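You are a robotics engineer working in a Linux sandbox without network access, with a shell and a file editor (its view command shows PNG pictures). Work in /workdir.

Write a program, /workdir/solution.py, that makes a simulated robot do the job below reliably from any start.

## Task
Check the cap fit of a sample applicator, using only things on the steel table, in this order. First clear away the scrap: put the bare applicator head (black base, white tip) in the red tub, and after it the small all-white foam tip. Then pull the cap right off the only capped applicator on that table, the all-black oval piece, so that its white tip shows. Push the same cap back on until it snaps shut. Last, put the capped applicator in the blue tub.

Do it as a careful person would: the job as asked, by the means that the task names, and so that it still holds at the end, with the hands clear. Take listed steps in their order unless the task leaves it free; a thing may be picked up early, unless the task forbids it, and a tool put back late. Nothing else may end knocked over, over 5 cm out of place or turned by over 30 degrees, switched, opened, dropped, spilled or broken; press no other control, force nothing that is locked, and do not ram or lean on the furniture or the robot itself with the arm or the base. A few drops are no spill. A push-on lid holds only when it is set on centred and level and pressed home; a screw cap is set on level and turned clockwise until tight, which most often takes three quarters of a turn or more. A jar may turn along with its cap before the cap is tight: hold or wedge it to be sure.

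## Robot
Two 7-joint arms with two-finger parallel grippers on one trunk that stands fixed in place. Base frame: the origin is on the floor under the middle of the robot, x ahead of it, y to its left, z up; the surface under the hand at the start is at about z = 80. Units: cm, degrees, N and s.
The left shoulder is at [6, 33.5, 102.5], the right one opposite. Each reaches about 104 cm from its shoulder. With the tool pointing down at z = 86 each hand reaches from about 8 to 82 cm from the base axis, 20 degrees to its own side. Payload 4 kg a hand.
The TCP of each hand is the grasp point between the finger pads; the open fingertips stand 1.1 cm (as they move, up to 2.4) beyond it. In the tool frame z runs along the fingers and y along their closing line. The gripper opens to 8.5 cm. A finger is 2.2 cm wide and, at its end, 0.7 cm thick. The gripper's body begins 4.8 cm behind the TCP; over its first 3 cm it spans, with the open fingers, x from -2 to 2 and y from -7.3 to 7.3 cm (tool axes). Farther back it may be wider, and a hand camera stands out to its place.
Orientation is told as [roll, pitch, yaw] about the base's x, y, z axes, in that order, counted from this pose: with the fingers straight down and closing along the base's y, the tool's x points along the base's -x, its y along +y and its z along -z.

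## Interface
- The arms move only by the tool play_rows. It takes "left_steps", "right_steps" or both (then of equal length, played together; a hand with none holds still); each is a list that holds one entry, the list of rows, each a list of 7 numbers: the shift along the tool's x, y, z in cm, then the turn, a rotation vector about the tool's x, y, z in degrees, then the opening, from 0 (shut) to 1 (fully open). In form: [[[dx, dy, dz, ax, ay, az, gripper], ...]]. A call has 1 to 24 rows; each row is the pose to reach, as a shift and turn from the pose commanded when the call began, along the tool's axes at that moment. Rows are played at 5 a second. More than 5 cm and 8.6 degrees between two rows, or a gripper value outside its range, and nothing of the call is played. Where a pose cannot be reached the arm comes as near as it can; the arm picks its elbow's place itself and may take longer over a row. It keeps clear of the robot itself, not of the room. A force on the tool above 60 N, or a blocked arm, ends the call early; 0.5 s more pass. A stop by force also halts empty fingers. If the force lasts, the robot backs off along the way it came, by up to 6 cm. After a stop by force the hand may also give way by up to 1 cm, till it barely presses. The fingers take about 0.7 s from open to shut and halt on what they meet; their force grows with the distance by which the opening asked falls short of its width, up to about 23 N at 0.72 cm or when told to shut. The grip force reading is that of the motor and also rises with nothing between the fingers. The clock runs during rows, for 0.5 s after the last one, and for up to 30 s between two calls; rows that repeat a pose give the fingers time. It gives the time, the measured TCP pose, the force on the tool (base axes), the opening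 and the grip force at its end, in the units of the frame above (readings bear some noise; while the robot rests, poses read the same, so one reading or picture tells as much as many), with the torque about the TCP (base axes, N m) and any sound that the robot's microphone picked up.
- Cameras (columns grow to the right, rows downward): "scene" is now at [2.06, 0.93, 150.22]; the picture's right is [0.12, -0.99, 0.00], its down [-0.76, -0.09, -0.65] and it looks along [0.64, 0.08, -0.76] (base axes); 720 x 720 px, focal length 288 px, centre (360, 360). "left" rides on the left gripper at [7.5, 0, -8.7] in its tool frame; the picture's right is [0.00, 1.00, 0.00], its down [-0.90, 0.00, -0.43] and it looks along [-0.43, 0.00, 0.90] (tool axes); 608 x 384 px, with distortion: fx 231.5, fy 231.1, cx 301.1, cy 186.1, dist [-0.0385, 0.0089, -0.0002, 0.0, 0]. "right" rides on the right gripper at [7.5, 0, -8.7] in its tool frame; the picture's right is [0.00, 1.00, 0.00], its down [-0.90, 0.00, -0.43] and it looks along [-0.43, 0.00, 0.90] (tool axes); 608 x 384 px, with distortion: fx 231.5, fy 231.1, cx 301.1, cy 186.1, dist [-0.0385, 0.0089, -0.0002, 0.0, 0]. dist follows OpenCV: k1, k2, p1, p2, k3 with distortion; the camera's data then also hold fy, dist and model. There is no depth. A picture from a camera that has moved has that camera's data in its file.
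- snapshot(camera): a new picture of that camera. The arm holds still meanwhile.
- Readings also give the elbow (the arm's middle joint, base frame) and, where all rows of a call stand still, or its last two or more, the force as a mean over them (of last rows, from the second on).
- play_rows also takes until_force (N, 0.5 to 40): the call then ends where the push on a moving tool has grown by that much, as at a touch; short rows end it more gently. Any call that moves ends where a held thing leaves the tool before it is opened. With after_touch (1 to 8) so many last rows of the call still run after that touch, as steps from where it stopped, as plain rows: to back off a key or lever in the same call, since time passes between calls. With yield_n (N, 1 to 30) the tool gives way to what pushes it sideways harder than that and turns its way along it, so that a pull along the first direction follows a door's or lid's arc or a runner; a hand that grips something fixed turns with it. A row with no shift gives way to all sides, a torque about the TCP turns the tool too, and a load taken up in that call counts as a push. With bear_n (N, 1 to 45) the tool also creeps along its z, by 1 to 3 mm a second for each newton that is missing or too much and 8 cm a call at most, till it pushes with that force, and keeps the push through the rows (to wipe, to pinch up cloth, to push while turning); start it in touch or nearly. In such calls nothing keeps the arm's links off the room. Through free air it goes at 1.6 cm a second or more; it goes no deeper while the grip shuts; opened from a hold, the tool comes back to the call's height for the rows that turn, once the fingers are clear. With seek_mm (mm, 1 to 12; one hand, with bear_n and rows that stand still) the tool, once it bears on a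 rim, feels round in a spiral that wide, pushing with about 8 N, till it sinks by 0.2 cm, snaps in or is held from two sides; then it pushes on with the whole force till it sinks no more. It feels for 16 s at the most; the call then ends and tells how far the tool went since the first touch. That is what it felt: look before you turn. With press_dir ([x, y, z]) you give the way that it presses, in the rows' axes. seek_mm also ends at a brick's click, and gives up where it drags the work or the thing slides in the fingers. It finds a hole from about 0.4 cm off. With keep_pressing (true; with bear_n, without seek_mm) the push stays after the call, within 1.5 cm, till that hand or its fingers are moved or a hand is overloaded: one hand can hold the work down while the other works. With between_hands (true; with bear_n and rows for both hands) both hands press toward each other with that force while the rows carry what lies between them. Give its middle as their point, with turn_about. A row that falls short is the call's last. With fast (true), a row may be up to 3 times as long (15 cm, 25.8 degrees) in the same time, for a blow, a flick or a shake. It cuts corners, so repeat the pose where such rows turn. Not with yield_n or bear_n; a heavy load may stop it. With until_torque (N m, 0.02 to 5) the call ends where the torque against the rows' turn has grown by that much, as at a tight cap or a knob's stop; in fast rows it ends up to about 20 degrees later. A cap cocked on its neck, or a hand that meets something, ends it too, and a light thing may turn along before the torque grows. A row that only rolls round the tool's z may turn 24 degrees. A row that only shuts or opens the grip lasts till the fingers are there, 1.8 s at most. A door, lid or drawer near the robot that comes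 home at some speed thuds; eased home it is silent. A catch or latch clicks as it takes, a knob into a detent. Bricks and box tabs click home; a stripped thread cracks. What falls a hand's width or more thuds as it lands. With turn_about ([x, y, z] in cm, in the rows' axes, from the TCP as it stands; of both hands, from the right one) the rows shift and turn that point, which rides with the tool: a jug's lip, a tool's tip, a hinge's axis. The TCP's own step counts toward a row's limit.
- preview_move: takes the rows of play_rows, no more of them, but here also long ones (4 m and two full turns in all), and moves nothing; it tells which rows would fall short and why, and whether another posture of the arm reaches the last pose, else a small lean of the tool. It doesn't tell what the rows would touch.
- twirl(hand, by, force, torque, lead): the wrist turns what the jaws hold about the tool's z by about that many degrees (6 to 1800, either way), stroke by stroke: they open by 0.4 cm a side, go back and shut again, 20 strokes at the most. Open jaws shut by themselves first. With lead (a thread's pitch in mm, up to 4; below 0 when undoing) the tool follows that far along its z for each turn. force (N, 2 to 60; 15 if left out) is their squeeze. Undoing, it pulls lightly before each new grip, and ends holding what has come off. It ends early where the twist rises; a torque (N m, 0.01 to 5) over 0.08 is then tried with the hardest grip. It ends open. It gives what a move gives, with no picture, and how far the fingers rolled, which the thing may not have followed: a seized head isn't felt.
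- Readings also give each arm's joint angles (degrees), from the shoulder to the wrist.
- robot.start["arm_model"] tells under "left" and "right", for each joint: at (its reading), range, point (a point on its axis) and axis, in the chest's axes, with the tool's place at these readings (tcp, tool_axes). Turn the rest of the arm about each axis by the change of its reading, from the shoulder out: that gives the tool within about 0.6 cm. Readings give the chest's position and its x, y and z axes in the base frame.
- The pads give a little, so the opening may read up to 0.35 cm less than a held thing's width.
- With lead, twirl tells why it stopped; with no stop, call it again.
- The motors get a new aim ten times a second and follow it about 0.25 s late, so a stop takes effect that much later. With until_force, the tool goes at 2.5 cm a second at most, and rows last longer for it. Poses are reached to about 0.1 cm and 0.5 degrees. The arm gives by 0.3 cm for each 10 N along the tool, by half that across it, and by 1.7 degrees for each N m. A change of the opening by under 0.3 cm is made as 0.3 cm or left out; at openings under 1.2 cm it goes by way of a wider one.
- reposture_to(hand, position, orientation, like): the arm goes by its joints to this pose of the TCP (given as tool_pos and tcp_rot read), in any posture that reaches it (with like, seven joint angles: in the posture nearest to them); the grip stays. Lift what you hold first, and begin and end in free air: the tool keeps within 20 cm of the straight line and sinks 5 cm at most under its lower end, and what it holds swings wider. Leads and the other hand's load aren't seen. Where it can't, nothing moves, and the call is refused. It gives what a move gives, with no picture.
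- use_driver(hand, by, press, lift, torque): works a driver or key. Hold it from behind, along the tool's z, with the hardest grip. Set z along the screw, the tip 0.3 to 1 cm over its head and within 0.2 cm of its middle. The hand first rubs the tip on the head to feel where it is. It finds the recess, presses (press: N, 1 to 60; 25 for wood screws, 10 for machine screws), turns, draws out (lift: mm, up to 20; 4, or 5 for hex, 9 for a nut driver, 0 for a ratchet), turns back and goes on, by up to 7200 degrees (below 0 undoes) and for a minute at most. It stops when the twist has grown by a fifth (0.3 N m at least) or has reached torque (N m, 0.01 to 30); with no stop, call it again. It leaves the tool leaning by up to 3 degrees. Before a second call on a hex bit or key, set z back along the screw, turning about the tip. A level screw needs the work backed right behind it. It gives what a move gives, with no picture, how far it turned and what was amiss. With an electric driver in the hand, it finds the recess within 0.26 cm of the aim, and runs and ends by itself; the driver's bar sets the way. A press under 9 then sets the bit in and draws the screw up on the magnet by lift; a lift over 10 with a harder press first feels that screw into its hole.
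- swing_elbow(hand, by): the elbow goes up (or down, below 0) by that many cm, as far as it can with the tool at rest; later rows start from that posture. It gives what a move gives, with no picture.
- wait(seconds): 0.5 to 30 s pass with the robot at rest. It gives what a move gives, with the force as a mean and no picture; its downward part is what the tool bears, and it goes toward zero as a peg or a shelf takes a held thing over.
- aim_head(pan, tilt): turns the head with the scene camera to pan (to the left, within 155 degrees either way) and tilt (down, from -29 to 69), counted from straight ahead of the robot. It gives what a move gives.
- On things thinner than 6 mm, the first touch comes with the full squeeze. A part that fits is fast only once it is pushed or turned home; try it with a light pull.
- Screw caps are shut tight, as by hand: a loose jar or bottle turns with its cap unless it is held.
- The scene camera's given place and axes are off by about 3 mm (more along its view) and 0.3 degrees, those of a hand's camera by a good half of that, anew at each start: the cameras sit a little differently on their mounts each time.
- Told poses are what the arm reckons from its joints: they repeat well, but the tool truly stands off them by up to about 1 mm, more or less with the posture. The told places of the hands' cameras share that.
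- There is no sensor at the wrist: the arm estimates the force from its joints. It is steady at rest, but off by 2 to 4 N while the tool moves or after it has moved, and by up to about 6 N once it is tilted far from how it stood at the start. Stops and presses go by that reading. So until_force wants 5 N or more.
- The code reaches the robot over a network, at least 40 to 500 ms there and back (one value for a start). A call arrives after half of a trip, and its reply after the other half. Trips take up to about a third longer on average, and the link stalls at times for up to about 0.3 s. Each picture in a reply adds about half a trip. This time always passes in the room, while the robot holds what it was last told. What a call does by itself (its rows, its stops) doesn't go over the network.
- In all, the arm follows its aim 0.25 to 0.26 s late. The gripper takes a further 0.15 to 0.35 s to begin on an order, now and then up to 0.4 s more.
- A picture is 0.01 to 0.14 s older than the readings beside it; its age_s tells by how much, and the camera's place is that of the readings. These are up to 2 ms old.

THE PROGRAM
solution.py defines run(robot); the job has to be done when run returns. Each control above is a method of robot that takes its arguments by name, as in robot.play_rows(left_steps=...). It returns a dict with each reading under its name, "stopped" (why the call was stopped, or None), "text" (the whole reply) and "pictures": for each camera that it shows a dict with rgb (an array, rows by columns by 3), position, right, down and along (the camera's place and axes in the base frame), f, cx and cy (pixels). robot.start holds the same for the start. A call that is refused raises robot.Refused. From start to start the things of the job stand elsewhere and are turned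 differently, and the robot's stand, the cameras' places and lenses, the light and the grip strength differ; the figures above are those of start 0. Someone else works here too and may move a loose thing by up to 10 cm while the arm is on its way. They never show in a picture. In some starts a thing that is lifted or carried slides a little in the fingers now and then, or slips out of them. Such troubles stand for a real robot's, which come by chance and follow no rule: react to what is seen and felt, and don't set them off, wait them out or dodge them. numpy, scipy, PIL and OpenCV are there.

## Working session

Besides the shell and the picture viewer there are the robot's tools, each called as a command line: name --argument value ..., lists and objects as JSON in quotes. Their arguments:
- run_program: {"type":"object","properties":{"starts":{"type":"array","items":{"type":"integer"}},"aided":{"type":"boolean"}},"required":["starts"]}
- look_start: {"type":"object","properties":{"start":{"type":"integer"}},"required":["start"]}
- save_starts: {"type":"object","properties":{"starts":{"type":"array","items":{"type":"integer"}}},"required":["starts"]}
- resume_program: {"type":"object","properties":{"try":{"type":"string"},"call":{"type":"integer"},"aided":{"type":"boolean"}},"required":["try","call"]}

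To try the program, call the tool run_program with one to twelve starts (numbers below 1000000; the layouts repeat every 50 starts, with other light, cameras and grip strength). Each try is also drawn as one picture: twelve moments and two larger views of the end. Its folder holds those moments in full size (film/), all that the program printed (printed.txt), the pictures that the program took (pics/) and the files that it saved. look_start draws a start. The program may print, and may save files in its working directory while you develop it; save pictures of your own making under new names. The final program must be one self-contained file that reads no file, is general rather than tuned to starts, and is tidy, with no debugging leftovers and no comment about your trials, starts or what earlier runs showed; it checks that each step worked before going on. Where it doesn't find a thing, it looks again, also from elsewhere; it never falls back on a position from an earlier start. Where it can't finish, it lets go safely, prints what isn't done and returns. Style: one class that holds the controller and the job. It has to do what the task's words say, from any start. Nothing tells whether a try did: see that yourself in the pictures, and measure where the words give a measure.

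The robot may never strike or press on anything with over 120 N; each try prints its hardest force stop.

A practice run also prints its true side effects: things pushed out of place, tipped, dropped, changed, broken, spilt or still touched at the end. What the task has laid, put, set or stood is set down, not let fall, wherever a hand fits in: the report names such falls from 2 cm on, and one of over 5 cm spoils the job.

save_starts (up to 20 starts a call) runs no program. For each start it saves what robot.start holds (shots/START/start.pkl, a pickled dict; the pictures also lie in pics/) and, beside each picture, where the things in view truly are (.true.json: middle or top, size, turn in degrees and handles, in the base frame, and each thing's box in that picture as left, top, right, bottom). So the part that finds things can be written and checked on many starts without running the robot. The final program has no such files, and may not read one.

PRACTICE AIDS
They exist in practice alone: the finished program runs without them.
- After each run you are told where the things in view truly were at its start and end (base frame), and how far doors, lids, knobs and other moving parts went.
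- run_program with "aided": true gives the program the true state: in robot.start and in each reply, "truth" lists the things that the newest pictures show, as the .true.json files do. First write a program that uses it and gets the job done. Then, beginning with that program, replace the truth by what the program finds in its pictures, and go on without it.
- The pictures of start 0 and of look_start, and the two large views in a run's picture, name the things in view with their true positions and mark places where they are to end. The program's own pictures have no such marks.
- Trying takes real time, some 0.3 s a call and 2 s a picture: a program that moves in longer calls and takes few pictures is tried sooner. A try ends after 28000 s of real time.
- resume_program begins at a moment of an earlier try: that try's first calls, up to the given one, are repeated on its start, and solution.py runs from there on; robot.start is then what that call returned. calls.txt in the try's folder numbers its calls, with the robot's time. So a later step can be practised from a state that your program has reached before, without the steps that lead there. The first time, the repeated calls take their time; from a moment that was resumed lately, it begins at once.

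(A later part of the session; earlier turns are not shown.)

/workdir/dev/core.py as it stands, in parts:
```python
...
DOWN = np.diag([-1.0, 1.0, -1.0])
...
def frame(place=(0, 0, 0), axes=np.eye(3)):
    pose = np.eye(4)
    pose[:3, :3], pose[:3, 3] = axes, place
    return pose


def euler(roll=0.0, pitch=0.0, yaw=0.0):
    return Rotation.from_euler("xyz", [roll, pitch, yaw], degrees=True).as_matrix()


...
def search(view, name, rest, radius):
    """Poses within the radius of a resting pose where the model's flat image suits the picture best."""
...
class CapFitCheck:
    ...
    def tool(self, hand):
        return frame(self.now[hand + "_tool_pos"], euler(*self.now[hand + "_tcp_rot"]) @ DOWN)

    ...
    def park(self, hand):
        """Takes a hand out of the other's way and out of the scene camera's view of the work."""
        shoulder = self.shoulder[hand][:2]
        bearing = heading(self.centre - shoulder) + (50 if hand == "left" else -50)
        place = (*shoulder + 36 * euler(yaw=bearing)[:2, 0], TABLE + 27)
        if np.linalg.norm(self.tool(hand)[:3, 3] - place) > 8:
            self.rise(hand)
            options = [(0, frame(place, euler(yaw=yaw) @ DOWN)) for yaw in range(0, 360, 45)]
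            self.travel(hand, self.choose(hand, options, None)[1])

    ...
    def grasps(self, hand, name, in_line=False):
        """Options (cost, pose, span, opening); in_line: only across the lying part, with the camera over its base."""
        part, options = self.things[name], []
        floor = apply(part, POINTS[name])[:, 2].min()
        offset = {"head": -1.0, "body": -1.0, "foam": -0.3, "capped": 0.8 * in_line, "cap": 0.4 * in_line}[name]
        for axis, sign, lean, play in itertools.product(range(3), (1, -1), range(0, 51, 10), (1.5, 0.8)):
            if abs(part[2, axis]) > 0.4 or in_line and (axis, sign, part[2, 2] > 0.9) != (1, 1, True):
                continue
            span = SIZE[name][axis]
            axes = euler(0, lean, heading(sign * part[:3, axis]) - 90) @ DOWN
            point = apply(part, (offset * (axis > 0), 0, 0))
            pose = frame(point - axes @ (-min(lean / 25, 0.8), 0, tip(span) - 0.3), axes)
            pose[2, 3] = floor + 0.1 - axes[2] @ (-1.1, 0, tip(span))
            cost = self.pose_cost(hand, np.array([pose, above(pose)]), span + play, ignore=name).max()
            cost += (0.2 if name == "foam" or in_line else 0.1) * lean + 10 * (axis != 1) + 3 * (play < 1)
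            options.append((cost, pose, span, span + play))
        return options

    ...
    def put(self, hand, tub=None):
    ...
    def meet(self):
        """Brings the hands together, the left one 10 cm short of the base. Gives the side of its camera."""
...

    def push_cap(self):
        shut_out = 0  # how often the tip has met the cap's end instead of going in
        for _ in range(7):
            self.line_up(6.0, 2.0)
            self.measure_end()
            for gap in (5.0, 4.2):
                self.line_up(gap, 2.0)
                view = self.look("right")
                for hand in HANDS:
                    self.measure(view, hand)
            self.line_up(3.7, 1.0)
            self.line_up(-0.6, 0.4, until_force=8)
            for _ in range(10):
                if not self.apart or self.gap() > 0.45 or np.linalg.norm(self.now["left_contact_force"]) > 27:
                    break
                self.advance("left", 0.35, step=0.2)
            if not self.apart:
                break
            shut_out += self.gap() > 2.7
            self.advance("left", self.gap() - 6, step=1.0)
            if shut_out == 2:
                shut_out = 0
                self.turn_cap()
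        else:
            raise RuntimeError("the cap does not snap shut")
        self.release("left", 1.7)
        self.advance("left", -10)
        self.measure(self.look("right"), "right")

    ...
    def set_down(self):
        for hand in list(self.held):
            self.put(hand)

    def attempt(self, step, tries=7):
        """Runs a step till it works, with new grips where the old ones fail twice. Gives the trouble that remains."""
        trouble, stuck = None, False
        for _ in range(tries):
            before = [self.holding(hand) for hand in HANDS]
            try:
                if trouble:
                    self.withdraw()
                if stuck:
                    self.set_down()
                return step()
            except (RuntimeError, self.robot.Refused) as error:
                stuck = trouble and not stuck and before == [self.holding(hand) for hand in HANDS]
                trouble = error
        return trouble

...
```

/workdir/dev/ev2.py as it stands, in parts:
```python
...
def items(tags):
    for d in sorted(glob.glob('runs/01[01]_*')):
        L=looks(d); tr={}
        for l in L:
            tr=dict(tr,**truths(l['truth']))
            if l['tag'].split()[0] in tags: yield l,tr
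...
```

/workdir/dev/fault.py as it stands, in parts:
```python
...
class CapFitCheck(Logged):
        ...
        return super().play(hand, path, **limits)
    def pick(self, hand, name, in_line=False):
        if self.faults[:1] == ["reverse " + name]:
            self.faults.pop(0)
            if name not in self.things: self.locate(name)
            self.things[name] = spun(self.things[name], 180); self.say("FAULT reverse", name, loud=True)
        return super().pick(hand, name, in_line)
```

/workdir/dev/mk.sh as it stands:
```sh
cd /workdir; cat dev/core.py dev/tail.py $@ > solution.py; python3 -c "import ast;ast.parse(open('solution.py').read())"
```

```bash
cd /workdir && cat > dev/verify.py <<'EOF'
"""rows of the program's own pictures: scrap in the red tub, cap off, cap shut, applicator in the blue tub"""
import sys,glob,cv2,numpy as np,os
cells=[]
for d in sorted(sum([glob.glob(f'/workdir/runs/{p}*') for p in sys.argv[1:]],[])):
    P=[p for p in sorted(glob.glob(d+'/pics/*.png')) if not os.path.basename(p).startswith('000') and 'scene' not in p]
    L=[i for i,p in enumerate(P) if 'left' in os.path.basename(p)]
    def red(i):
        im=cv2.imread(P[i]).astype(int)[20:260,150:460]; return ((im[...,2]-im[...,1])>35).mean()
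    R=[i for i in range(L[0]) if red(i)>0.15]
    for k,(i,box) in enumerate(((R[-1],(150,0,460,290)),(L[1]-1,(215,70,395,240)),(L[-1]+3,(215,120,395,290)),(len(P)-1,(150,0,460,290)))):
        im=cv2.imread(P[i])[box[1]:box[3],box[0]:box[2]]; im=(255*(cv2.resize(im,(170,160),interpolation=cv2.INTER_AREA)/255.)**0.7).astype(np.uint8)
        if k==0: cv2.putText(im,d.split('start')[1]+f' L{len(L)} P{len(P)}',(3,14),0,0.5,(0,255,255),2)
        cells.append(im)
while len(cells)%8: cells.append(cells[0]*0)
cv2.imwrite('/workdir/view/a.png',np.vstack([np.hstack(cells[i:i+8]) for i in range(0,len(cells),8)]))
EOF
python3 dev/verify.py 020; cat runs/020*/printed.txt
```

```text
(no output)
```

View /workdir/view/a.png

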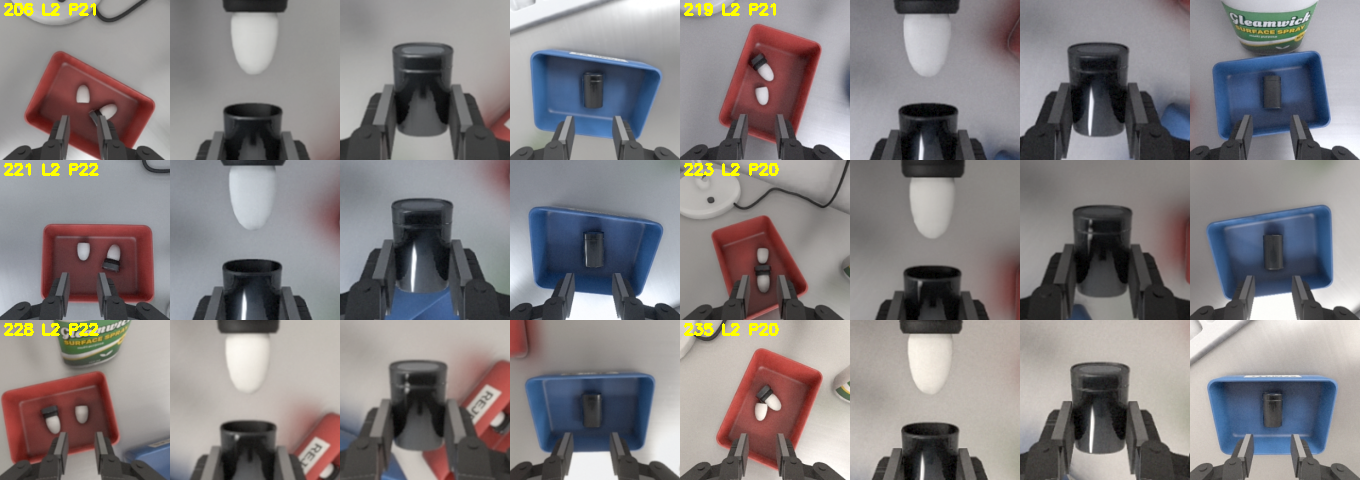

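```bash
cd /workdir; for i in $(seq 56); do [ -s /tmp/all_b.txt ] && break; sleep 10; done; ls -la /tmp/all_?.txt
```

```text
-rw-r--r-- 1 agent agent 3581 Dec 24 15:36 /tmp/all_a.txt
-rw-r--r-- 1 agent agent    0 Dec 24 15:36 /tmp/all_b.txt
```

```bash
cd /workdir; for i in $(seq 56); do [ -s /tmp/all_b.txt ] && break; sleep 10; done; python3 - <<'EOF'
import re,numpy as np
for f in 'ab':
    L=open(f'/tmp/all_{f}.txt').read().splitlines()
    R=[(int(l.split()[0]),float(re.search(r'lamp: ([-\d.]+)',l)[1]),float(re.search(r'bottle: ([-\d.]+)',l)[1]),float(re.search(r'jl: ([-\d.]+)',l)[1]),int(re.search(r'(\d+)s ',l)[1])) for l in L]
    print(f,len(R),'trouble',sum('TROUBLE' in l for l in L),'left',sum(' l ' in l for l in L),'time',np.mean([r[4] for r in R]))
    for k,n in ((1,'lamp'),(2,'bottle'),(3,'jl')): print('  ',n,[(r[0],r[k]) for r in sorted(R,key=lambda r:r[k])[:8]],round(np.mean([r[k] for r in R]),1))
EOF
```

```text
a 50 trouble 0 left 0 time 20.3
   lamp [(6, 1.6), (41, 3.6), (4, 3.9), (20, 3.9), (11, 4.3), (26, 4.4), (19, 4.6), (31, 5.0)] 8.0
   bottle [(35, 1.7), (19, 2.9), (46, 3.7), (29, 3.9), (44, 3.9), (34, 4.1), (8, 4.3), (7, 4.6)] 7.4
   jl [(30, 4.9), (25, 7.6), (36, 8.0), (18, 8.1), (21, 8.1), (38, 8.1), (49, 8.4), (5, 8.9)] 12.9
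b 50 trouble 0 left 0 time 24.94
   lamp [(41, 3.6), (4, 3.9), (20, 3.9), (19, 4.6), (6, 5.0), (26, 5.0), (31, 5.0), (40, 5.0)] 8.5
   bottle [(35, 1.7), (46, 2.7), (19, 2.9), (8, 3.0), (34, 3.0), (29, 3.9), (33, 4.1), (21, 4.3)] 7.4
   jl [(21, 3.4), (26, 4.0), (17, 4.6), (19, 4.7), (24, 4.7), (40, 4.7), (28, 4.9), (30, 4.9)] 10.9
```

```bash
cd /workdir && python3 - <<'EOF'
s=open('dev/mkfault.py').read()
s=s.replace('''    def pick(self, hand, name, in_line=False):''','''    def push_cap(self):
        if self.faults[:1] == ["nopush"]:
            self.faults.pop(0); raise RuntimeError("test: no push")
        return super().push_cap()
    def take_base(self):
        if self.faults[:1] == ["nobase"]:
            self.faults.pop(0); self.meet(); raise RuntimeError("test: no base")
        return super().take_base()
    def survey(self):
        super().survey()
        while self.faults[:1] and isinstance(self.faults[0], dict):
            for n, d in self.faults.pop(0).items():
                if d is None: self.things.pop(n, None)
                elif n in self.things: self.things[n] = frame((*d, 0)) @ self.things[n]
    def pick(self, hand, name, in_line=False):''')
open('dev/mkfault.py','w').write(s)
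EOF
python3 dev/mkfault.py "{14:['nobase','nobase']+['nopush']*7, 22:[{'head':(-7,7),'foam':None,'capped':(8,5),'red':(-3,-9),'blue':None}], 44:[{'head':None,'foam':(-7,-7),'capped':None,'red':None,'blue':(9,4)}]}" && sh dev/mk.sh dev/fault.py
```

```text
(no output)
```

run_program --starts '[14,22,44]' --aided true

```text
start 14: the program ran to its end; ended at 276 s after 135 calls; force stops 0; side effects: none; picture: runs/021_start14/film.png
truly, at the start (base frame, cm): applicator head middle [54.3, -33.3, 80.7], turned -45.0 degrees; reject tub middle [60.0, -54.1, 82.5], turned 113.0 degrees; spare white tip middle [53.7, -42.4, 80.6], turned -45.0 degrees; capped applicator middle [40.2, -47.5, 80.9], turned -45.0 degrees; sample tub middle [38.9, -66.6, 82.5], turned 143.0 degrees; black cap middle [39.7, -48.0, 80.9], turned -45.0 degrees; spray bottle middle [64.8, -69.0, 93.5], turned -135.0 degrees
truly, at the end (base frame, cm): applicator head middle [58.9, -51.3, 81.1], turned 29.0 degrees; reject tub middle [60.0, -54.1, 82.5], turned 113.0 degrees; spare white tip middle [62.9, -56.0, 81.0], turned 72.0 degrees; capped applicator middle [45.9, -41.9, 81.2], turned 151.0 degrees; sample tub middle [38.9, -66.6, 82.5], turned 143.0 degrees; black cap middle [39.7, -46.9, 80.9], turned 45.0 degrees; empty tray middle [12.5, -87.4, 80.7], turned -135.0 degrees; ink pad middle [48.1, -90.5, 80.8], turned -45.0 degrees; spray bottle middle [64.8, -69.0, 93.5], turned -135.0 degrees
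truly, parts that move: inspection lamp switch slides from 0 (shut) to 2 (open) mm: -0 at the start, -0 to -0 on the way, -0 at the end
faults ['nobase', 'nobase', 'nopush', 'nopush', 'nopush', 'nopush', 'nopush', 'nopush', 'nopush']
105.1 TROUBLE test: no base #46
110.3 TROUBLE test: no base #49
154.6 TROUBLE test: no push #76
158.8 TROUBLE test: no push #79
223.8 TROUBLE the right hand finds no way to its place #106
247.5 TROUBLE the right hand finds no way to its place #120
269.2 TROUBLE the right hand finds no way to its place #133
Stopped: the right hand finds no way to its place. Not done: pulling the cap off and snapping it back on; putting the applicator in the blue tub.
calls 135 pics 25 cpu 49 apart True seam [2.58, 3.68]

start 22: the program ran to its end; ended at 200 s after 103 calls; force stops 0; side effects: none; picture: runs/021_start22/film.png
truly, at the start (base frame, cm): applicator head middle [62.0, 9.8, 80.7], turned 0.0 degrees; reject tub middle [80.4, 11.4, 82.5], turned 164.0 degrees; spare white tip middle [68.0, 3.0, 80.6], turned 0.0 degrees; capped applicator middle [62.0, -10.2, 80.9], turned 0.0 degrees; sample tub middle [62.2, -24.5, 82.5], turned -45.0 degrees; black cap middle [62.0, -10.9, 80.9], turned 0.0 degrees
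truly, at the end (base frame, cm): applicator head middle [82.5, 11.5, 81.1], turned -45.0 degrees; reject tub middle [80.4, 11.4, 82.5], turned 164.0 degrees; spare white tip middle [79.9, 12.7, 81.0], turned -90.0 degrees; capped applicator middle [62.3, -24.1, 81.3], turned -45.0 degrees; sample tub middle [62.2, -24.5, 82.5], turned -45.0 degrees; black cap middle [61.8, -24.6, 81.3], turned -45.0 degrees; empty tray middle [70.6, -58.0, 80.7], turned -90.0 degrees
truly, parts that move: inspection lamp switch slides from 0 (shut) to 2 (open) mm: -0 at the start, -0 to -0 on the way, -0 at the end; spray bottle trigger turns from 0 (shut) to 20 (open) degrees: -0 at the start, -0 to -0 on the way, -0 at the end
faults [{'head': (-7, 7), 'foam': None, 'capped': (8, 5), 'red': (-3, -9), 'blue': None}]
19.1      sight head None ratings [0.04, 0.02, 0.0] err None #7
calls 103 pics 28 cpu 31 apart False seam [1.73]

start 44: the program ran to its end; ended at 192 s after 102 calls; force stops 0; side effects: none; picture: runs/021_start44/film.png
truly, at the start (base frame, cm): applicator head middle [54.3, -33.3, 80.7], turned -45.0 degrees; reject tub middle [69.9, -47.6, 82.5], turned -11.0 degrees; spare white tip middle [53.7, -42.4, 80.6], turned -45.0 degrees; capped applicator middle [40.2, -47.5, 80.9], turned -45.0 degrees; sample tub middle [54.3, -59.2, 82.5], turned 19.0 degrees; black cap middle [39.7, -48.0, 80.9], turned -45.0 degrees; spray bottle trigger middle [67.4, -66.4, 102.5], turned to -0.0 degrees (shut 0.0, open 20.0)
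truly, at the end (base frame, cm): applicator head middle [66.7, -47.9, 81.1], turned -62.0 degrees; reject tub middle [69.9, -47.6, 82.5], turned -11.0 degrees; capped applicator middle [54.1, -58.7, 81.3], turned 15.0 degrees; sample tub middle [54.3, -59.2, 82.5], turned 19.0 degrees; empty tray middle [12.5, -87.4, 80.7], turned -135.0 degrees; black cap middle [54.3, -59.4, 81.3], turned 15.0 degrees; ink pad middle [48.1, -90.5, 80.8], turned -45.0 degrees
truly, parts that move: spray bottle trigger turns from 0 (shut) to 20 (open) degrees: -0 at the start, -0 to -0 on the way, -0 at the end; inspection lamp switch slides from 0 (shut) to 2 (open) mm: -0 at the start, -0 to -0 on the way, -0 at the end
faults [{'head': None, 'foam': (-7, -7), 'capped': None, 'red': None, 'blue': (9, 4)}]
calls 102 pics 28 cpu 35 apart False seam [1.66]
```

```bash
cd /workdir && cut -c1-170 runs/021_start14/trace.txt | grep -E "sight (body|cap )|grip|TROUBLE" | sed -n '/#79/,$p' | head -24; python3 - <<'EOF'
s=open('dev/core.py').read()
def rep(a,b):
    global s
    assert s.count(a)==1,(s.count(a),a)
    s=s.replace(a,b)
rep('''            cost += (0.2 if name == "foam" or in_line else 0.1) * lean + 10 * (axis != 1) + 3 * (play < 1)
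''','''            cost += (0.2 if name == "foam" or in_line else 0.1) * lean + 3 * (play < 1)
            cost += (10, 0, 10 if name in ("head", "foam") else 40)[axis]  # held by its flats, it can't be laid flat
''')
open('dev/core.py','w').write(s)
EOF
python3 dev/mkfault.py "{14:['nopush']*2, 5:['nopush']*2, 18:['nopush']*7}" && sh dev/mk.sh dev/fault.py
```

```text
TROUBLE test: no push #79
84 172.4 set_down>put>let_go>release>grip r [40.3, -47.4, 82.5] [-0.0, 0.0, -45.0] w 3.89 g 0.0 F 1.9  body@l[0.1, 0.1, 4.1]  
     sight cap ([39.8, -46.8, 80.9], -45, 'up', [0.0, 0.0, 1.0]) ratings [0.98, 0.01, 0.01] err 0.16 #86
91 190.9 set_down>put>let_go>release>grip l [45.9, -37.3, 83.7] [0.0, 60.0, 150.0] w 2.64 g 0.2 F 1.0   
     sight body ([48.2, -38.5, 81.2], -30, 'up', [-0.2, 1.0, 0.0]) ratings [0.84, 0.5, 0.34] err 0.24 #93
     sight body ([48.5, -38.6, 81.2], -31, 'up', [-0.2, 1.0, 0.0]) ratings [0.98, 0.21, 0.21] err 0.12 #96
99 213.4 gather>pick>pick>pick>pick>grip r [47.7, -38.1, 82.4] [0.0, 0.0, -31.0] w 1.8 g 27.6 F 1.8   
104 222.3 gather>pick>pick>put>let_go>release>grip r [45.2, -41.6, 82.7] [-0.0, 0.0, -30.0] w 2.61 g 0.0 F 2.2   
     sight body ([46.0, -41.9, 81.2], -29, 'up', [-0.2, 1.0, 0.0]) ratings [0.95, 0.18, 0.18] err 0.16 #106
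TROUBLE the right hand finds no way to its place #106
107 226.9 withdraw>grip l [41.5, 27.3, 106.8] [-0.0, 0.0, 90.0] w 3.51 g 0.1 F 1.9   
108 228.2 withdraw>grip r [45.2, -41.6, 90.4] [-0.0, -0.0, -30.0] w 3.48 g 0.0 F 2.4   
     sight body ([46.0, -42.0, 81.2], -30, 'up', [-0.2, 1.0, 0.0]) ratings [0.95, 0.19, 0.17] err 0.13 #110
113 237.5 gather>pick>pick>pick>pick>grip r [45.1, -41.5, 82.5] [0.0, 0.0, -30.0] w 1.8 g 27.4 F 0.3   
118 246.0 gather>pick>pick>put>let_go>release>grip r [45.1, -41.5, 82.8] [0.0, 0.0, -30.0] w 2.61 g 0.0 F 2.4   
     sight body ([45.9, -41.9, 81.2], -31, 'up', [-0.2, 1.0, 0.0]) ratings [0.97, 0.17, 0.15] err 0.13 #120
TROUBLE the right hand finds no way to its place #120
121 250.3 withdraw>grip r [45.1, -41.5, 90.5] [0.0, 0.0, -30.0] w 3.48 g 0.1 F 3.1   
     sight body ([45.9, -41.9, 81.2], -31, 'up', [-0.2, 1.0, 0.0]) ratings [0.98, 0.18, 0.04] err 0.13 #123
126 259.4 gather>pick>pick>pick>pick>grip r [45.0, -41.5, 82.5] [-0.0, -0.0, -31.0] w 1.8 g 27.5 F 1.5   
131 267.7 gather>pick>pick>put>let_go>release>grip r [45.2, -41.6, 82.9] [0.0, 0.0, -30.0] w 2.61 g 0.0 F 3.0   
     sight body ([46.0, -41.9, 81.2], -30, 'up', [-0.2, 1.0, 0.0]) ratings [0.96, 0.21, 0.18] err 0.09 #133
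TROUBLE the right hand finds no way to its place #133
134 272.0 withdraw>grip r [45.2, -41.6, 90.4] [0.0, 0.0, -30.0] w 3.48 g 0.1 F 0.9   
```

run_program --starts '[14,5,18]' --aided true

```text
start 14: the program ran to its end; ended at 313 s after 142 calls; force stops 0; side effects: none; picture: runs/022_start14/film.png
truly, at the start (base frame, cm): applicator head middle [54.3, -33.3, 80.7], turned -45.0 degrees; reject tub middle [60.0, -54.1, 82.5], turned 113.0 degrees; spare white tip middle [53.7, -42.4, 80.6], turned -45.0 degrees; capped applicator middle [40.2, -47.5, 80.9], turned -45.0 degrees; sample tub middle [38.9, -66.6, 82.5], turned 143.0 degrees; black cap middle [39.7, -48.0, 80.9], turned -45.0 degrees; spray bottle middle [64.8, -69.0, 93.5], turned -135.0 degrees
truly, at the end (base frame, cm): applicator head middle [61.9, -55.7, 81.1], turned 106.0 degrees; reject tub middle [60.0, -54.1, 82.5], turned 113.0 degrees; capped applicator middle [38.9, -66.8, 81.3], turned 150.0 degrees; sample tub middle [38.9, -66.6, 82.5], turned 143.0 degrees; black cap middle [39.2, -66.2, 81.3], turned 150.0 degrees; empty tray middle [12.5, -87.4, 80.7], turned -135.0 degrees; ink pad middle [48.1, -90.5, 80.8], turned -45.0 degrees; spray bottle middle [64.8, -69.0, 93.5], turned -135.0 degrees
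truly, parts that move: inspection lamp switch slides from 0 (shut) to 2 (open) mm: -0 at the start, -0 to -0 on the way, -0 at the end; spray bottle trigger turns from 0 (shut) to 20 (open) degrees: -0 at the start, -0 to -0 on the way, -0 at the end
faults ['nopush', 'nopush']
114.5 TROUBLE test: no push #54
118.2 TROUBLE test: no push #57
262.5      measure body [0.45, -0.09, 0.0] yaw -2.1 match [0.99, 0.7] err [-0.05, -0.12, -0.02]
calls 142 pics 29 cpu 58 apart False seam [2.56]

start 5: the program ran to its end; ended at 400 s after 151 calls; force stops 0; side effects: heap piece on the floor; picture: runs/022_start5/film.png
truly, at the start (base frame, cm): applicator head middle [62.0, 4.8, 80.7], turned 0.0 degrees; reject tub middle [80.3, -10.7, 82.5], turned -100.0 degrees; spare white tip middle [68.0, -2.0, 80.6], turned 0.0 degrees; capped applicator middle [62.0, -15.2, 80.9], turned 0.0 degrees; sample tub middle [66.9, -29.4, 82.5], turned 172.0 degrees; black cap middle [62.0, -15.9, 80.9], turned 0.0 degrees
truly, at the end (base frame, cm): applicator head middle [80.7, -8.8, 81.1], turned -75.0 degrees; reject tub middle [80.3, -10.7, 82.5], turned -100.0 degrees; spare white tip middle [82.1, -13.3, 81.0], turned -120.0 degrees; capped applicator middle [28.6, 46.2, 0.7], turned 98.0 degrees; sample tub middle [66.9, -29.4, 82.5], turned 172.0 degrees; empty tray middle [70.6, -63.0, 80.7], turned -90.0 degrees
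truly, parts that move: spray bottle trigger turns from 0 (shut) to 20 (open) degrees: -0 at the start, -0 to -0 on the way, -0 at the end; inspection lamp switch slides from 0 (shut) to 2 (open) mm: -0 at the start, -0 to -0 on the way, -0 at the end
0.15, 0.15] err None #82
205.2      sight body None ratings [0.14, 0.05, 0.04] err None #84
210.2      sight body None ratings [0.17, 0.1, 0.09] err None #86
215.1      sight body None ratings [0.14, 0.06, 0.04] err None #88
220.3      sight body None ratings [0.34, 0.05, 0.03] err None #90
220.3 TROUBLE the body is nowhere to be seen #90
224.4      sight body None ratings [0.16, 0.12, 0.09] err None #92
232.1      sight body None ratings [0.18, 0.07, 0.01] err None #95
242.2      sight body None ratings [0.18, 0.12, 0.12] err None #98
247.2      sight body None ratings [0.23, 0.21, 0.15] err None #100
252.7      sight body None ratings [0.38, 0.19, 0.15] err None #102
260.2      sight body None ratings [0.2, 0.05, 0.02] err None #104
265.6      sight body None ratings [0.11, 0.11, 0.1] err None #106
271.0      sight body None ratings [0.15, 0.12, 0.06] err None #108
276.6      sight body None ratings [0.39, 0.09, 0.07] err None #110
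276.6 TROUBLE the body is nowhere to be seen #110
280.3      sight body None ratings [0.12, 0.12, 0.09] err None #112
291.2      sight body None ratings [0.18, 0.05, 0.01] err None #116
299.5      sight body None ratings [0.12, 0.11, 0.1] err None #118
305.4      sight body None ratings [0.22, 0.2, 0.14] err None #120
311.9      sight body None ratings [0.35, 0.19, 0.17] err None #122
320.0      sight body None ratings [0.14, 0.04, 0.03] err None #124
324.8      sight body None ratings [0.11, 0.1, 0.09] err None #126
329.5      sight body None ratings [0.14, 0.11, 0.06] err None #128
334.6      sight body None ratings [0.32, 0.1, 0.03] err None #130
334.6 TROUBLE the body is nowhere to be seen #130
339.1      sight body None ratings [0.14, 0.11, 0.09] err None #132
351.3      sight body None ratings [0.18, 0.13, 0.02] err None #136
359.9      sight body None ratings [0.12, 0.11, 0.09] err None #138
364.4      sight body None ratings [0.24, 0.21, 0.15] err None #140
371.0      sight body None ratings [0.18, 0.16, 0.15] err None #142
378.4      sight body None ratings [0.14, 0.13, 0.05] err None #144
383.4      sight body None ratings [0.1, 0.1, 0.09] err None #146
388.3      sight body None ratings [0.14, 0.07, 0.06] err None #148
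392.8      sight body None ratings [0.41, 0.11, 0.04] err None #150
392.8 TROUBLE the body is nowhere to be seen #150
Stopped: the body is nowhere to be seen. Not done: pulling the cap off and snapping it back on; putting the applicator in the blue tub.
calls 151 pics 51 cpu 107 apart True seam [1.9]

start 18: the program ran to its end; ended at 447 s after 195 calls; force stops 0; side effects: none; picture: runs/022_start18/film.png
truly, at the start (base frame, cm): applicator head middle [62.0, 9.8, 80.7], turned 0.0 degrees; reject tub middle [86.7, 12.2, 82.5], turned 178.0 degrees; spare white tip middle [68.0, 3.0, 80.6], turned 0.0 degrees; capped applicator middle [62.0, -10.2, 80.9], turned 0.0 degrees; sample tub middle [79.4, -18.6, 82.5], turned 135.0 degrees; black cap middle [62.0, -10.9, 80.9], turned 0.0 degrees
truly, at the end (base frame, cm): applicator head middle [90.1, 13.7, 81.1], turned -59.0 degrees; reject tub middle [86.7, 12.2, 82.5], turned 178.0 degrees; capped applicator middle [62.0, 2.0, 82.2], turned 74.0 degrees; sample tub middle [79.4, -18.6, 82.5], turned 135.0 degrees; empty tray middle [70.6, -58.0, 80.7], turned -90.0 degrees
truly, parts that move: spray bottle trigger turns from 0 (shut) to 20 (open) degrees: -0 at the start, -0 to -0 on the way, -0 at the end; inspection lamp switch slides from 0 (shut) to 2 (open) mm: -0 at the start, -0 to -0 on the way, -0 at the end
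2, 0.1] err None #123
277.0      sight body None ratings [0.21, 0.21, 0.19] err None #125
281.6      sight body None ratings [0.2, 0.14, 0.13] err None #127
286.3      sight body None ratings [0.41, 0.37, 0.25] err None #129
291.9      sight body None ratings [0.22, 0.2, 0.11] err None #131
295.7      sight body None ratings [0.25, 0.15, 0.14] err None #133
301.4      sight body None ratings [0.21, 0.07, 0.06] err None #135
301.4 TROUBLE the body is nowhere to be seen #135
304.1      sight body None ratings [0.14, 0.12, 0.12] err None #137
319.5      sight body None ratings [0.13, 0.13, 0.13] err None #142
322.1      sight body None ratings [0.12, 0.08, 0.07] err None #144
326.6      sight body None ratings [0.22, 0.21, 0.17] err None #146
332.0      sight body None ratings [0.23, 0.2, 0.12] err None #148
337.5      sight body None ratings [0.33, 0.27, 0.25] err None #150
342.5      sight body None ratings [0.13, 0.11, 0.08] err None #152
346.8      sight body None ratings [0.23, 0.17, 0.15] err None #154
352.2      sight body None ratings [0.21, 0.06, 0.05] err None #156
352.2 TROUBLE the body is nowhere to be seen #156
354.8      sight body None ratings [0.14, 0.12, 0.12] err None #158
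370.3      sight body None ratings [0.13, 0.13, 0.13] err None #163
374.1      sight body None ratings [0.13, 0.12, 0.08] err None #165
377.8      sight body None ratings [0.22, 0.18, 0.16] err None #167
382.4      sight body None ratings [0.16, 0.13, 0.12] err None #169
386.8      sight body ([61.9, 0.7, 82.2], -5, 'up', [1.0, 0.0, 0.0]) ratings [0.65, 0.29, 0.25] err 1.35 #171
391.2      sight body None ratings [0.3, 0.15, 0.09] err None #173
393.6      sight body None ratings [0.14, 0.12, 0.1] err None #175
407.4      sight body None ratings [0.14, 0.13, 0.13] err None #180
410.0      sight body None ratings [0.13, 0.12, 0.09] err None #182
414.4      sight body None ratings [0.21, 0.2, 0.19] err None #184
420.1      sight body None ratings [0.2, 0.14, 0.12] err None #186
426.2      sight body None ratings [0.33, 0.28, 0.26] err None #188
431.2      sight body None ratings [0.14, 0.12, 0.08] err None #190
435.3      sight body None ratings [0.23, 0.16, 0.13] err None #192
441.6      sight body None ratings [0.22, 0.07, 0.04] err None #194
441.6 TROUBLE the body is nowhere to be seen #194
Stopped: the body is nowhere to be seen. Not done: pulling the cap off and snapping it back on; putting the applicator in the blue tub.
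calls 195 pics 74 cpu 134 apart True seam [1.89]
```

```bash
cd /workdir && cut -c1-260 runs/022_start5/trace.txt | grep -v -E "sight (red|blue)" | sed -n '/no push/,$p' | sed -n 1,16p; echo; cut -c1-190 runs/022_start18/trace.txt | grep -E "sight (body|cap )|grip|TROUBLE" | sed -n '/no push/,$p' | head -22
```

```text
TROUBLE test: no push #56
57 126.5 withdraw>advance l [53.7, 0.1, 89.2] [-86.0, -25.0, 43.0] w 1.84 g 28.6 F 5.4  cap@r[0.4, 0.0, 1.4] body@l[-0.1, 0.1, 4.0] gap9.8/5.47  
58 127.5 withdraw>rise l [53.8, 0.1, 90.6] [-86.0, -25.0, 43.0] w 1.84 g 28.7 F 5.9  cap@r[0.4, 0.0, 1.5] body@l[0.0, 0.1, 4.0] gap9.9/9.75  
59 128.5 withdraw>rise r [63.6, -11.2, 90.4] [25.0, 3.0, -45.0] w 3.08 g 28.9 F 1.9  cap@r[0.4, -0.0, 1.5] body@l[-0.0, 0.1, 4.0] gap9.8/9.81  
TROUBLE test: no push #59
60 135.4 set_down>put>park>travel l [42.2, 38.2, 93.0] [-11.0, -3.0, -28.0] w 1.84 g 29.4 F 1.3  cap@r[0.4, -0.1, 1.5] body@l[-0.0, 0.0, 4.2] gap51.8/9.78  
61 140.0 set_down>put>park>travel l [40.4, 43.9, 106.9] [0.0, 0.0, -134.0] w 1.84 g 28.7 F 2.4  cap@r[0.4, -0.1, 1.5] body@l[-0.0, 0.1, 4.2] gap59.9/48.39  
62 143.0 set_down>put>lower>travel r [62.1, -16.3, 90.6] [-0.0, -0.0, -60.0] w 3.08 g 28.7 F 1.9  cap@r[0.4, -0.0, 1.5] body@l[0.0, 0.0, 4.3] gap64.2/54.96  
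63 144.0 set_down>put>lower r [62.2, -16.3, 88.0] [0.0, 0.0, -60.0] w 3.08 g 28.3 F 1.8  cap@r[0.4, -0.1, 1.5] body@l[0.0, 0.0, 4.3] gap64.9/61.83  
64 146.9 set_down>put>lower r [62.3, -16.3, 82.6] [0.0, 0.0, -60.0] w 3.08 g 28.4 F 2.5  cap@r[0.4, -0.1, 1.5] body@l[0.0, 0.0, 4.3] gap66.5/61.91  
65 148.4 set_down>put>let_go>release>grip r [62.3, -16.3, 82.6] [0.0, 0.0, -60.0] w 3.89 g 0.1 F 2.7  body@l[0.0, 0.0, 4.3]  
66 149.9 set_down>put>let_go>rise r [62.3, -16.3, 90.5] [0.0, 0.0, -60.0] w 3.89 g 0.0 F 1.1  body@l[0.0, 0.0, 4.3]  
67   look right set_down>put>glance
     sight cap ([62.1, -16.0, 80.9], -60, 'up', [0.0, 0.0, 1.0]) ratings [0.91, 0.0, 0.0] err 0.09 #67
68 156.6 set_down>put>park>travel r [38.8, -48.0, 107.1] [0.0, -0.0, -180.0] w 3.89 g 0.2 F 2.3  body@l[0.0, 0.0, 4.3]  
69 159.3 set_down>put>lower>travel l [43.4, 24.5, 101.2] [-0.0, 21.0, -140.0] w 0.0 g 23.0 F 1.8  body@l[-30.3, -0.2, 90.9] thud stopped in row 6 (left hand): the held thing left the tool; the comman

TROUBLE test: no push #53
TROUBLE test: no push #56
61 116.8 set_down>put>let_go>release>grip r [62.2, -10.2, 82.8] [0.0, 0.0, -60.0] w 3.88 g 0.1 F 2.5  body@l[-0.0, 0.0, 4.0]  
     sight cap ([62.1, -10.0, 80.9], -60, 'up', [0.0, 0.0, 1.0]) ratings [0.95, 0.0, 0.0] err 0.11 #63
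69 142.0 set_down>put>let_go>release>grip l [62.0, 1.9, 86.4] [0.0, 0.0, 75.0] w 2.64 g 0.1 F 2.5   
     sight body None ratings [0.38, 0.17, 0.09] err None #71
     sight body None ratings [0.15, 0.14, 0.13] err None #73
     sight body ([63.2, 2.2, 80.7], 174, 'up', [-0.2, 0.0, 1.0]) ratings [0.75, 0.0, 0.0] err 1.92 #76
     sight body None ratings [0.14, 0.14, 0.13] err None #78
     sight body None ratings [0.13, 0.12, 0.08] err None #80
     sight body None ratings [0.19, 0.19, 0.19] err None #82
     sight body None ratings [0.28, 0.25, 0.19] err None #84
     sight body None ratings [0.48, 0.46, 0.35] err None #86
     sight body None ratings [0.1, 0.09, 0.09] err None #88
     sight body None ratings [0.36, 0.18, 0.16] err None #90
     sight body None ratings [0.41, 0.32, 0.28] err None #92
     sight body None ratings [0.13, 0.13, 0.12] err None #95
     sight body ([63.2, 2.2, 80.7], 174, 'up', [-0.2, 0.0, 1.0]) ratings [0.76, 0.0, 0.0] err 1.91 #98
     sight body None ratings [0.13, 0.13, 0.11] err None #100
     sight body None ratings [0.12, 0.12, 0.06] err None #102
     sight body None ratings [0.24, 0.22, 0.18] err None #104
     sight body None ratings [0.24, 0.19, 0.17] err None #106
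```

```bash
cd /workdir && python3 - <<'EOF'
s=open('dev/core.py').read()
def rep(a,b):
    global s
    assert s.count(a)==1,(s.count(a),a)
    s=s.replace(a,b)
rep('''            options = [(0, frame(place, euler(yaw=yaw) @ DOWN)) for yaw in range(0, 360, 45)]
''','''            axes = self.tool(hand)[:3, :3] if hand in self.held else DOWN  # a load stays level
            options = [(0, frame(place, euler(yaw=yaw) @ axes)) for yaw in range(0, 360, 45)]
''')
rep('''                if stuck:
                    self.set_down()
''','''                if stuck and "right" in self.held:
                    self.put("right")
''')
rep('''with new grips where the old ones fail twice.''','''with a new grip where the old one fails twice.''')
open('dev/core.py','w').write(s)
EOF
python3 dev/mkfault.py "{5:[('right','cap','push_cap',0)], 18:['nopush']*7, 31:[('right','cap','push_cap',0)], 41:['nopush']*2}" && sh dev/mk.sh dev/fault.py
```

```text
(no output)
```

run_program --starts '[5,18,31,41]' --aided true

```text
start 5: the program ran to its end; ended at 269 s after 112 calls; force stops 0; side effects: none; picture: runs/023_start5/film.png
truly, at the start (base frame, cm): applicator head middle [62.0, 4.8, 80.7], turned 0.0 degrees; reject tub middle [80.3, -10.7, 82.5], turned -100.0 degrees; spare white tip middle [68.0, -2.0, 80.6], turned 0.0 degrees; capped applicator middle [62.0, -15.2, 80.9], turned 0.0 degrees; sample tub middle [66.9, -29.4, 82.5], turned 172.0 degrees; black cap middle [62.0, -15.9, 80.9], turned 0.0 degrees
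truly, at the end (base frame, cm): applicator head middle [80.6, -8.8, 81.1], turned -75.0 degrees; reject tub middle [80.3, -10.7, 82.5], turned -100.0 degrees; spare white tip middle [80.9, -14.1, 81.0], turned -111.0 degrees; capped applicator middle [66.8, -29.9, 81.3], turned 165.0 degrees; sample tub middle [66.9, -29.4, 82.5], turned 171.0 degrees; black cap middle [67.0, -29.2, 81.3], turned 165.0 degrees; empty tray middle [70.6, -63.0, 80.7], turned -90.0 degrees
truly, parts that move: spray bottle trigger turns from 0 (shut) to 20 (open) degrees: -0 at the start, -0 to -0 on the way, -0 at the end; inspection lamp switch slides from 0 (shut) to 2 (open) mm: -0 at the start, -0 to -0 on the way, -0 at the end
faults [('right', 'cap', 'push_cap', 0)]
128.6 FAULT drop cap
132.9 TROUBLE the cap slipped out of the right hand #57
calls 111 pics 23 cpu 41 apart False seam [2.21]

start 18: the program ran to its end; ended at 303 s after 141 calls; force stops 0; side effects: none; picture: runs/023_start18/film.png
truly, at the start (base frame, cm): applicator head middle [62.0, 9.8, 80.7], turned 0.0 degrees; reject tub middle [86.7, 12.2, 82.5], turned 178.0 degrees; spare white tip middle [68.0, 3.0, 80.6], turned 0.0 degrees; capped applicator middle [62.0, -10.2, 80.9], turned 0.0 degrees; sample tub middle [79.4, -18.6, 82.5], turned 135.0 degrees; black cap middle [62.0, -10.9, 80.9], turned 0.0 degrees
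truly, at the end (base frame, cm): applicator head middle [86.9, 10.4, 81.1], turned 92.0 degrees; reject tub middle [86.7, 12.2, 82.5], turned 178.0 degrees; spare white tip middle [86.1, 13.4, 81.0], turned -60.0 degrees; capped applicator middle [62.1, -2.0, 82.2], turned 30.0 degrees; sample tub middle [79.4, -18.6, 82.5], turned 135.0 degrees; empty tray middle [70.6, -58.0, 80.7], turned -90.0 degrees
truly, parts that move: inspection lamp switch slides from 0 (shut) to 2 (open) mm: -0 at the start, -0 to -0 on the way, -0 at the end; spray bottle trigger turns from 0 (shut) to 20 (open) degrees: -0 at the start, -0 to -0 on the way, -0 at the end
faults ['nopush', 'nopush', 'nopush', 'nopush', 'nopush', 'nopush', 'nopush']
98.9 TROUBLE test: no push #53
102.3 TROUBLE test: no push #56
135.2 TROUBLE test: no push #71
136.1 TROUBLE test: no push #72
169.2 TROUBLE test: no push #87
170.1 TROUBLE test: no push #88
203.1 TROUBLE test: no push #103
Stopped: test: no push. Not done: pulling the cap off and snapping it back on; putting the applicator in the blue tub.
228.8      sight body None ratings [0.44, 0.26, 0.24] err None #111
232.6      sight body None ratings [0.17, 0.16, 0.1] err None #113
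247.7      sight body None ratings [0.15, 0.14, 0.12] err None #118
251.0      sight body None ratings [0.3, 0.11, 0.08] err None #120
255.5      sight body None ratings [0.21, 0.2, 0.19] err None #122
259.4      sight body None ratings [0.24, 0.2, 0.14] err None #124
265.2      sight body None ratings [0.41, 0.39, 0.39] err None #126
270.0      sight body None ratings [0.12, 0.12, 0.11] err None #128
273.4      sight body None ratings [0.07, 0.06, 0.04] err None #130
278.2      sight body None ratings [0.06, 0.05, 0.01] err None #132
278.2 TROUBLE the body is nowhere to be seen #132
calls 141 pics 32 cpu 67 apart True seam [2.19]

start 31: the program ran to its end; ended at 185 s after 69 calls; force stops 0; side effects: none; picture: runs/023_start31/film.png
truly, at the start (base frame, cm): applicator head middle [54.3, -33.4, 80.7], turned -45.0 degrees; reject tub middle [74.8, -49.8, 82.5], turned 64.0 degrees; spare white tip middle [53.7, -42.4, 80.6], turned -45.0 degrees; capped applicator middle [40.2, -47.5, 80.9], turned -45.0 degrees; sample tub middle [52.8, -59.3, 82.5], turned 10.0 degrees; black cap middle [39.7, -48.0, 80.9], turned -45.0 degrees; spray bottle middle [64.8, -69.0, 93.5], turned -135.0 degrees
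truly, at the end (base frame, cm): reject tub middle [74.8, -49.8, 82.5], turned 64.0 degrees; spare white tip middle [77.8, -47.9, 81.0], turned 94.0 degrees; capped applicator middle [39.9, -46.1, 81.2], turned 105.0 degrees; sample tub middle [52.8, -59.3, 82.5], turned 10.0 degrees; empty tray middle [12.4, -87.4, 80.7], turned -135.0 degrees; black cap middle [48.6, -42.0, 80.9], turned -143.0 degrees; spray bottle trigger middle [67.4, -66.4, 102.5], turned to -0.0 degrees (shut 0.0, open 20.0); ink pad middle [48.1, -90.5, 80.8], turned -45.0 degrees; spray bottle middle [64.8, -69.0, 93.5], turned -135.0 degrees
truly, parts that move: spray bottle trigger turns from 0 (shut) to 20 (open) degrees: -0 at the start, -0 to -0 on the way, -0 at the end; inspection lamp switch slides from 0 (shut) to 2 (open) mm: -0 at the start, -0 to -0 on the way, -0 at the end
faults [('right', 'cap', 'push_cap', 0)]
130.1 FAULT drop cap
134.4 TROUBLE the cap slipped out of the right hand #55
140.3 TROUBLE the left hand finds no way to its place #59
140.3 TROUBLE the left hand finds no way to its place #59
140.3 TROUBLE the left hand finds no way to its place #59
140.3 TROUBLE the left hand finds no way to its place #59
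140.3 TROUBLE the left hand finds no way to its place #59
140.3 TROUBLE the left hand finds no way to its place #59
Stopped: the left hand finds no way to its place. Not done: pulling the cap off and snapping it back on; putting the applicator in the blue tub.
calls 68 pics 15 cpu 44 apart True seam [1.81]

start 41: the program ran to its end; ended at 216 s after 103 calls; force stops 0; side effects: none; picture: runs/023_start41/film.png
truly, at the start (base frame, cm): applicator head middle [62.0, 4.8, 80.7], turned 0.0 degrees; reject tub middle [76.5, 8.7, 82.5], turned 82.0 degrees; spare white tip middle [68.0, -2.0, 80.6], turned 0.0 degrees; capped applicator middle [62.0, -15.2, 80.9], turned 0.0 degrees; sample tub middle [79.8, -28.3, 82.5], turned -124.0 degrees; black cap middle [62.0, -15.9, 80.9], turned 0.0 degrees
truly, at the end (base frame, cm): applicator head middle [76.2, 7.5, 81.1], turned -18.0 degrees; reject tub middle [76.5, 8.7, 82.5], turned 82.0 degrees; spare white tip middle [78.5, 11.5, 81.0], turned -54.0 degrees; capped applicator middle [81.8, -28.5, 81.3], turned -121.0 degrees; sample tub middle [79.8, -28.3, 82.5], turned -124.0 degrees; empty tray middle [70.6, -63.0, 80.7], turned -90.0 degrees
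truly, parts that move: spray bottle trigger turns from 0 (shut) to 20 (open) degrees: -0 at the start, -0 to -0 on the way, -0 at the end; inspection lamp switch slides from 0 (shut) to 2 (open) mm: -0 at the start, -0 to -0 on the way, -0 at the end
faults ['nopush', 'nopush']
117.7 TROUBLE test: no push #54
122.0 TROUBLE test: no push #57
calls 103 pics 23 cpu 36 apart False seam [1.93]
```

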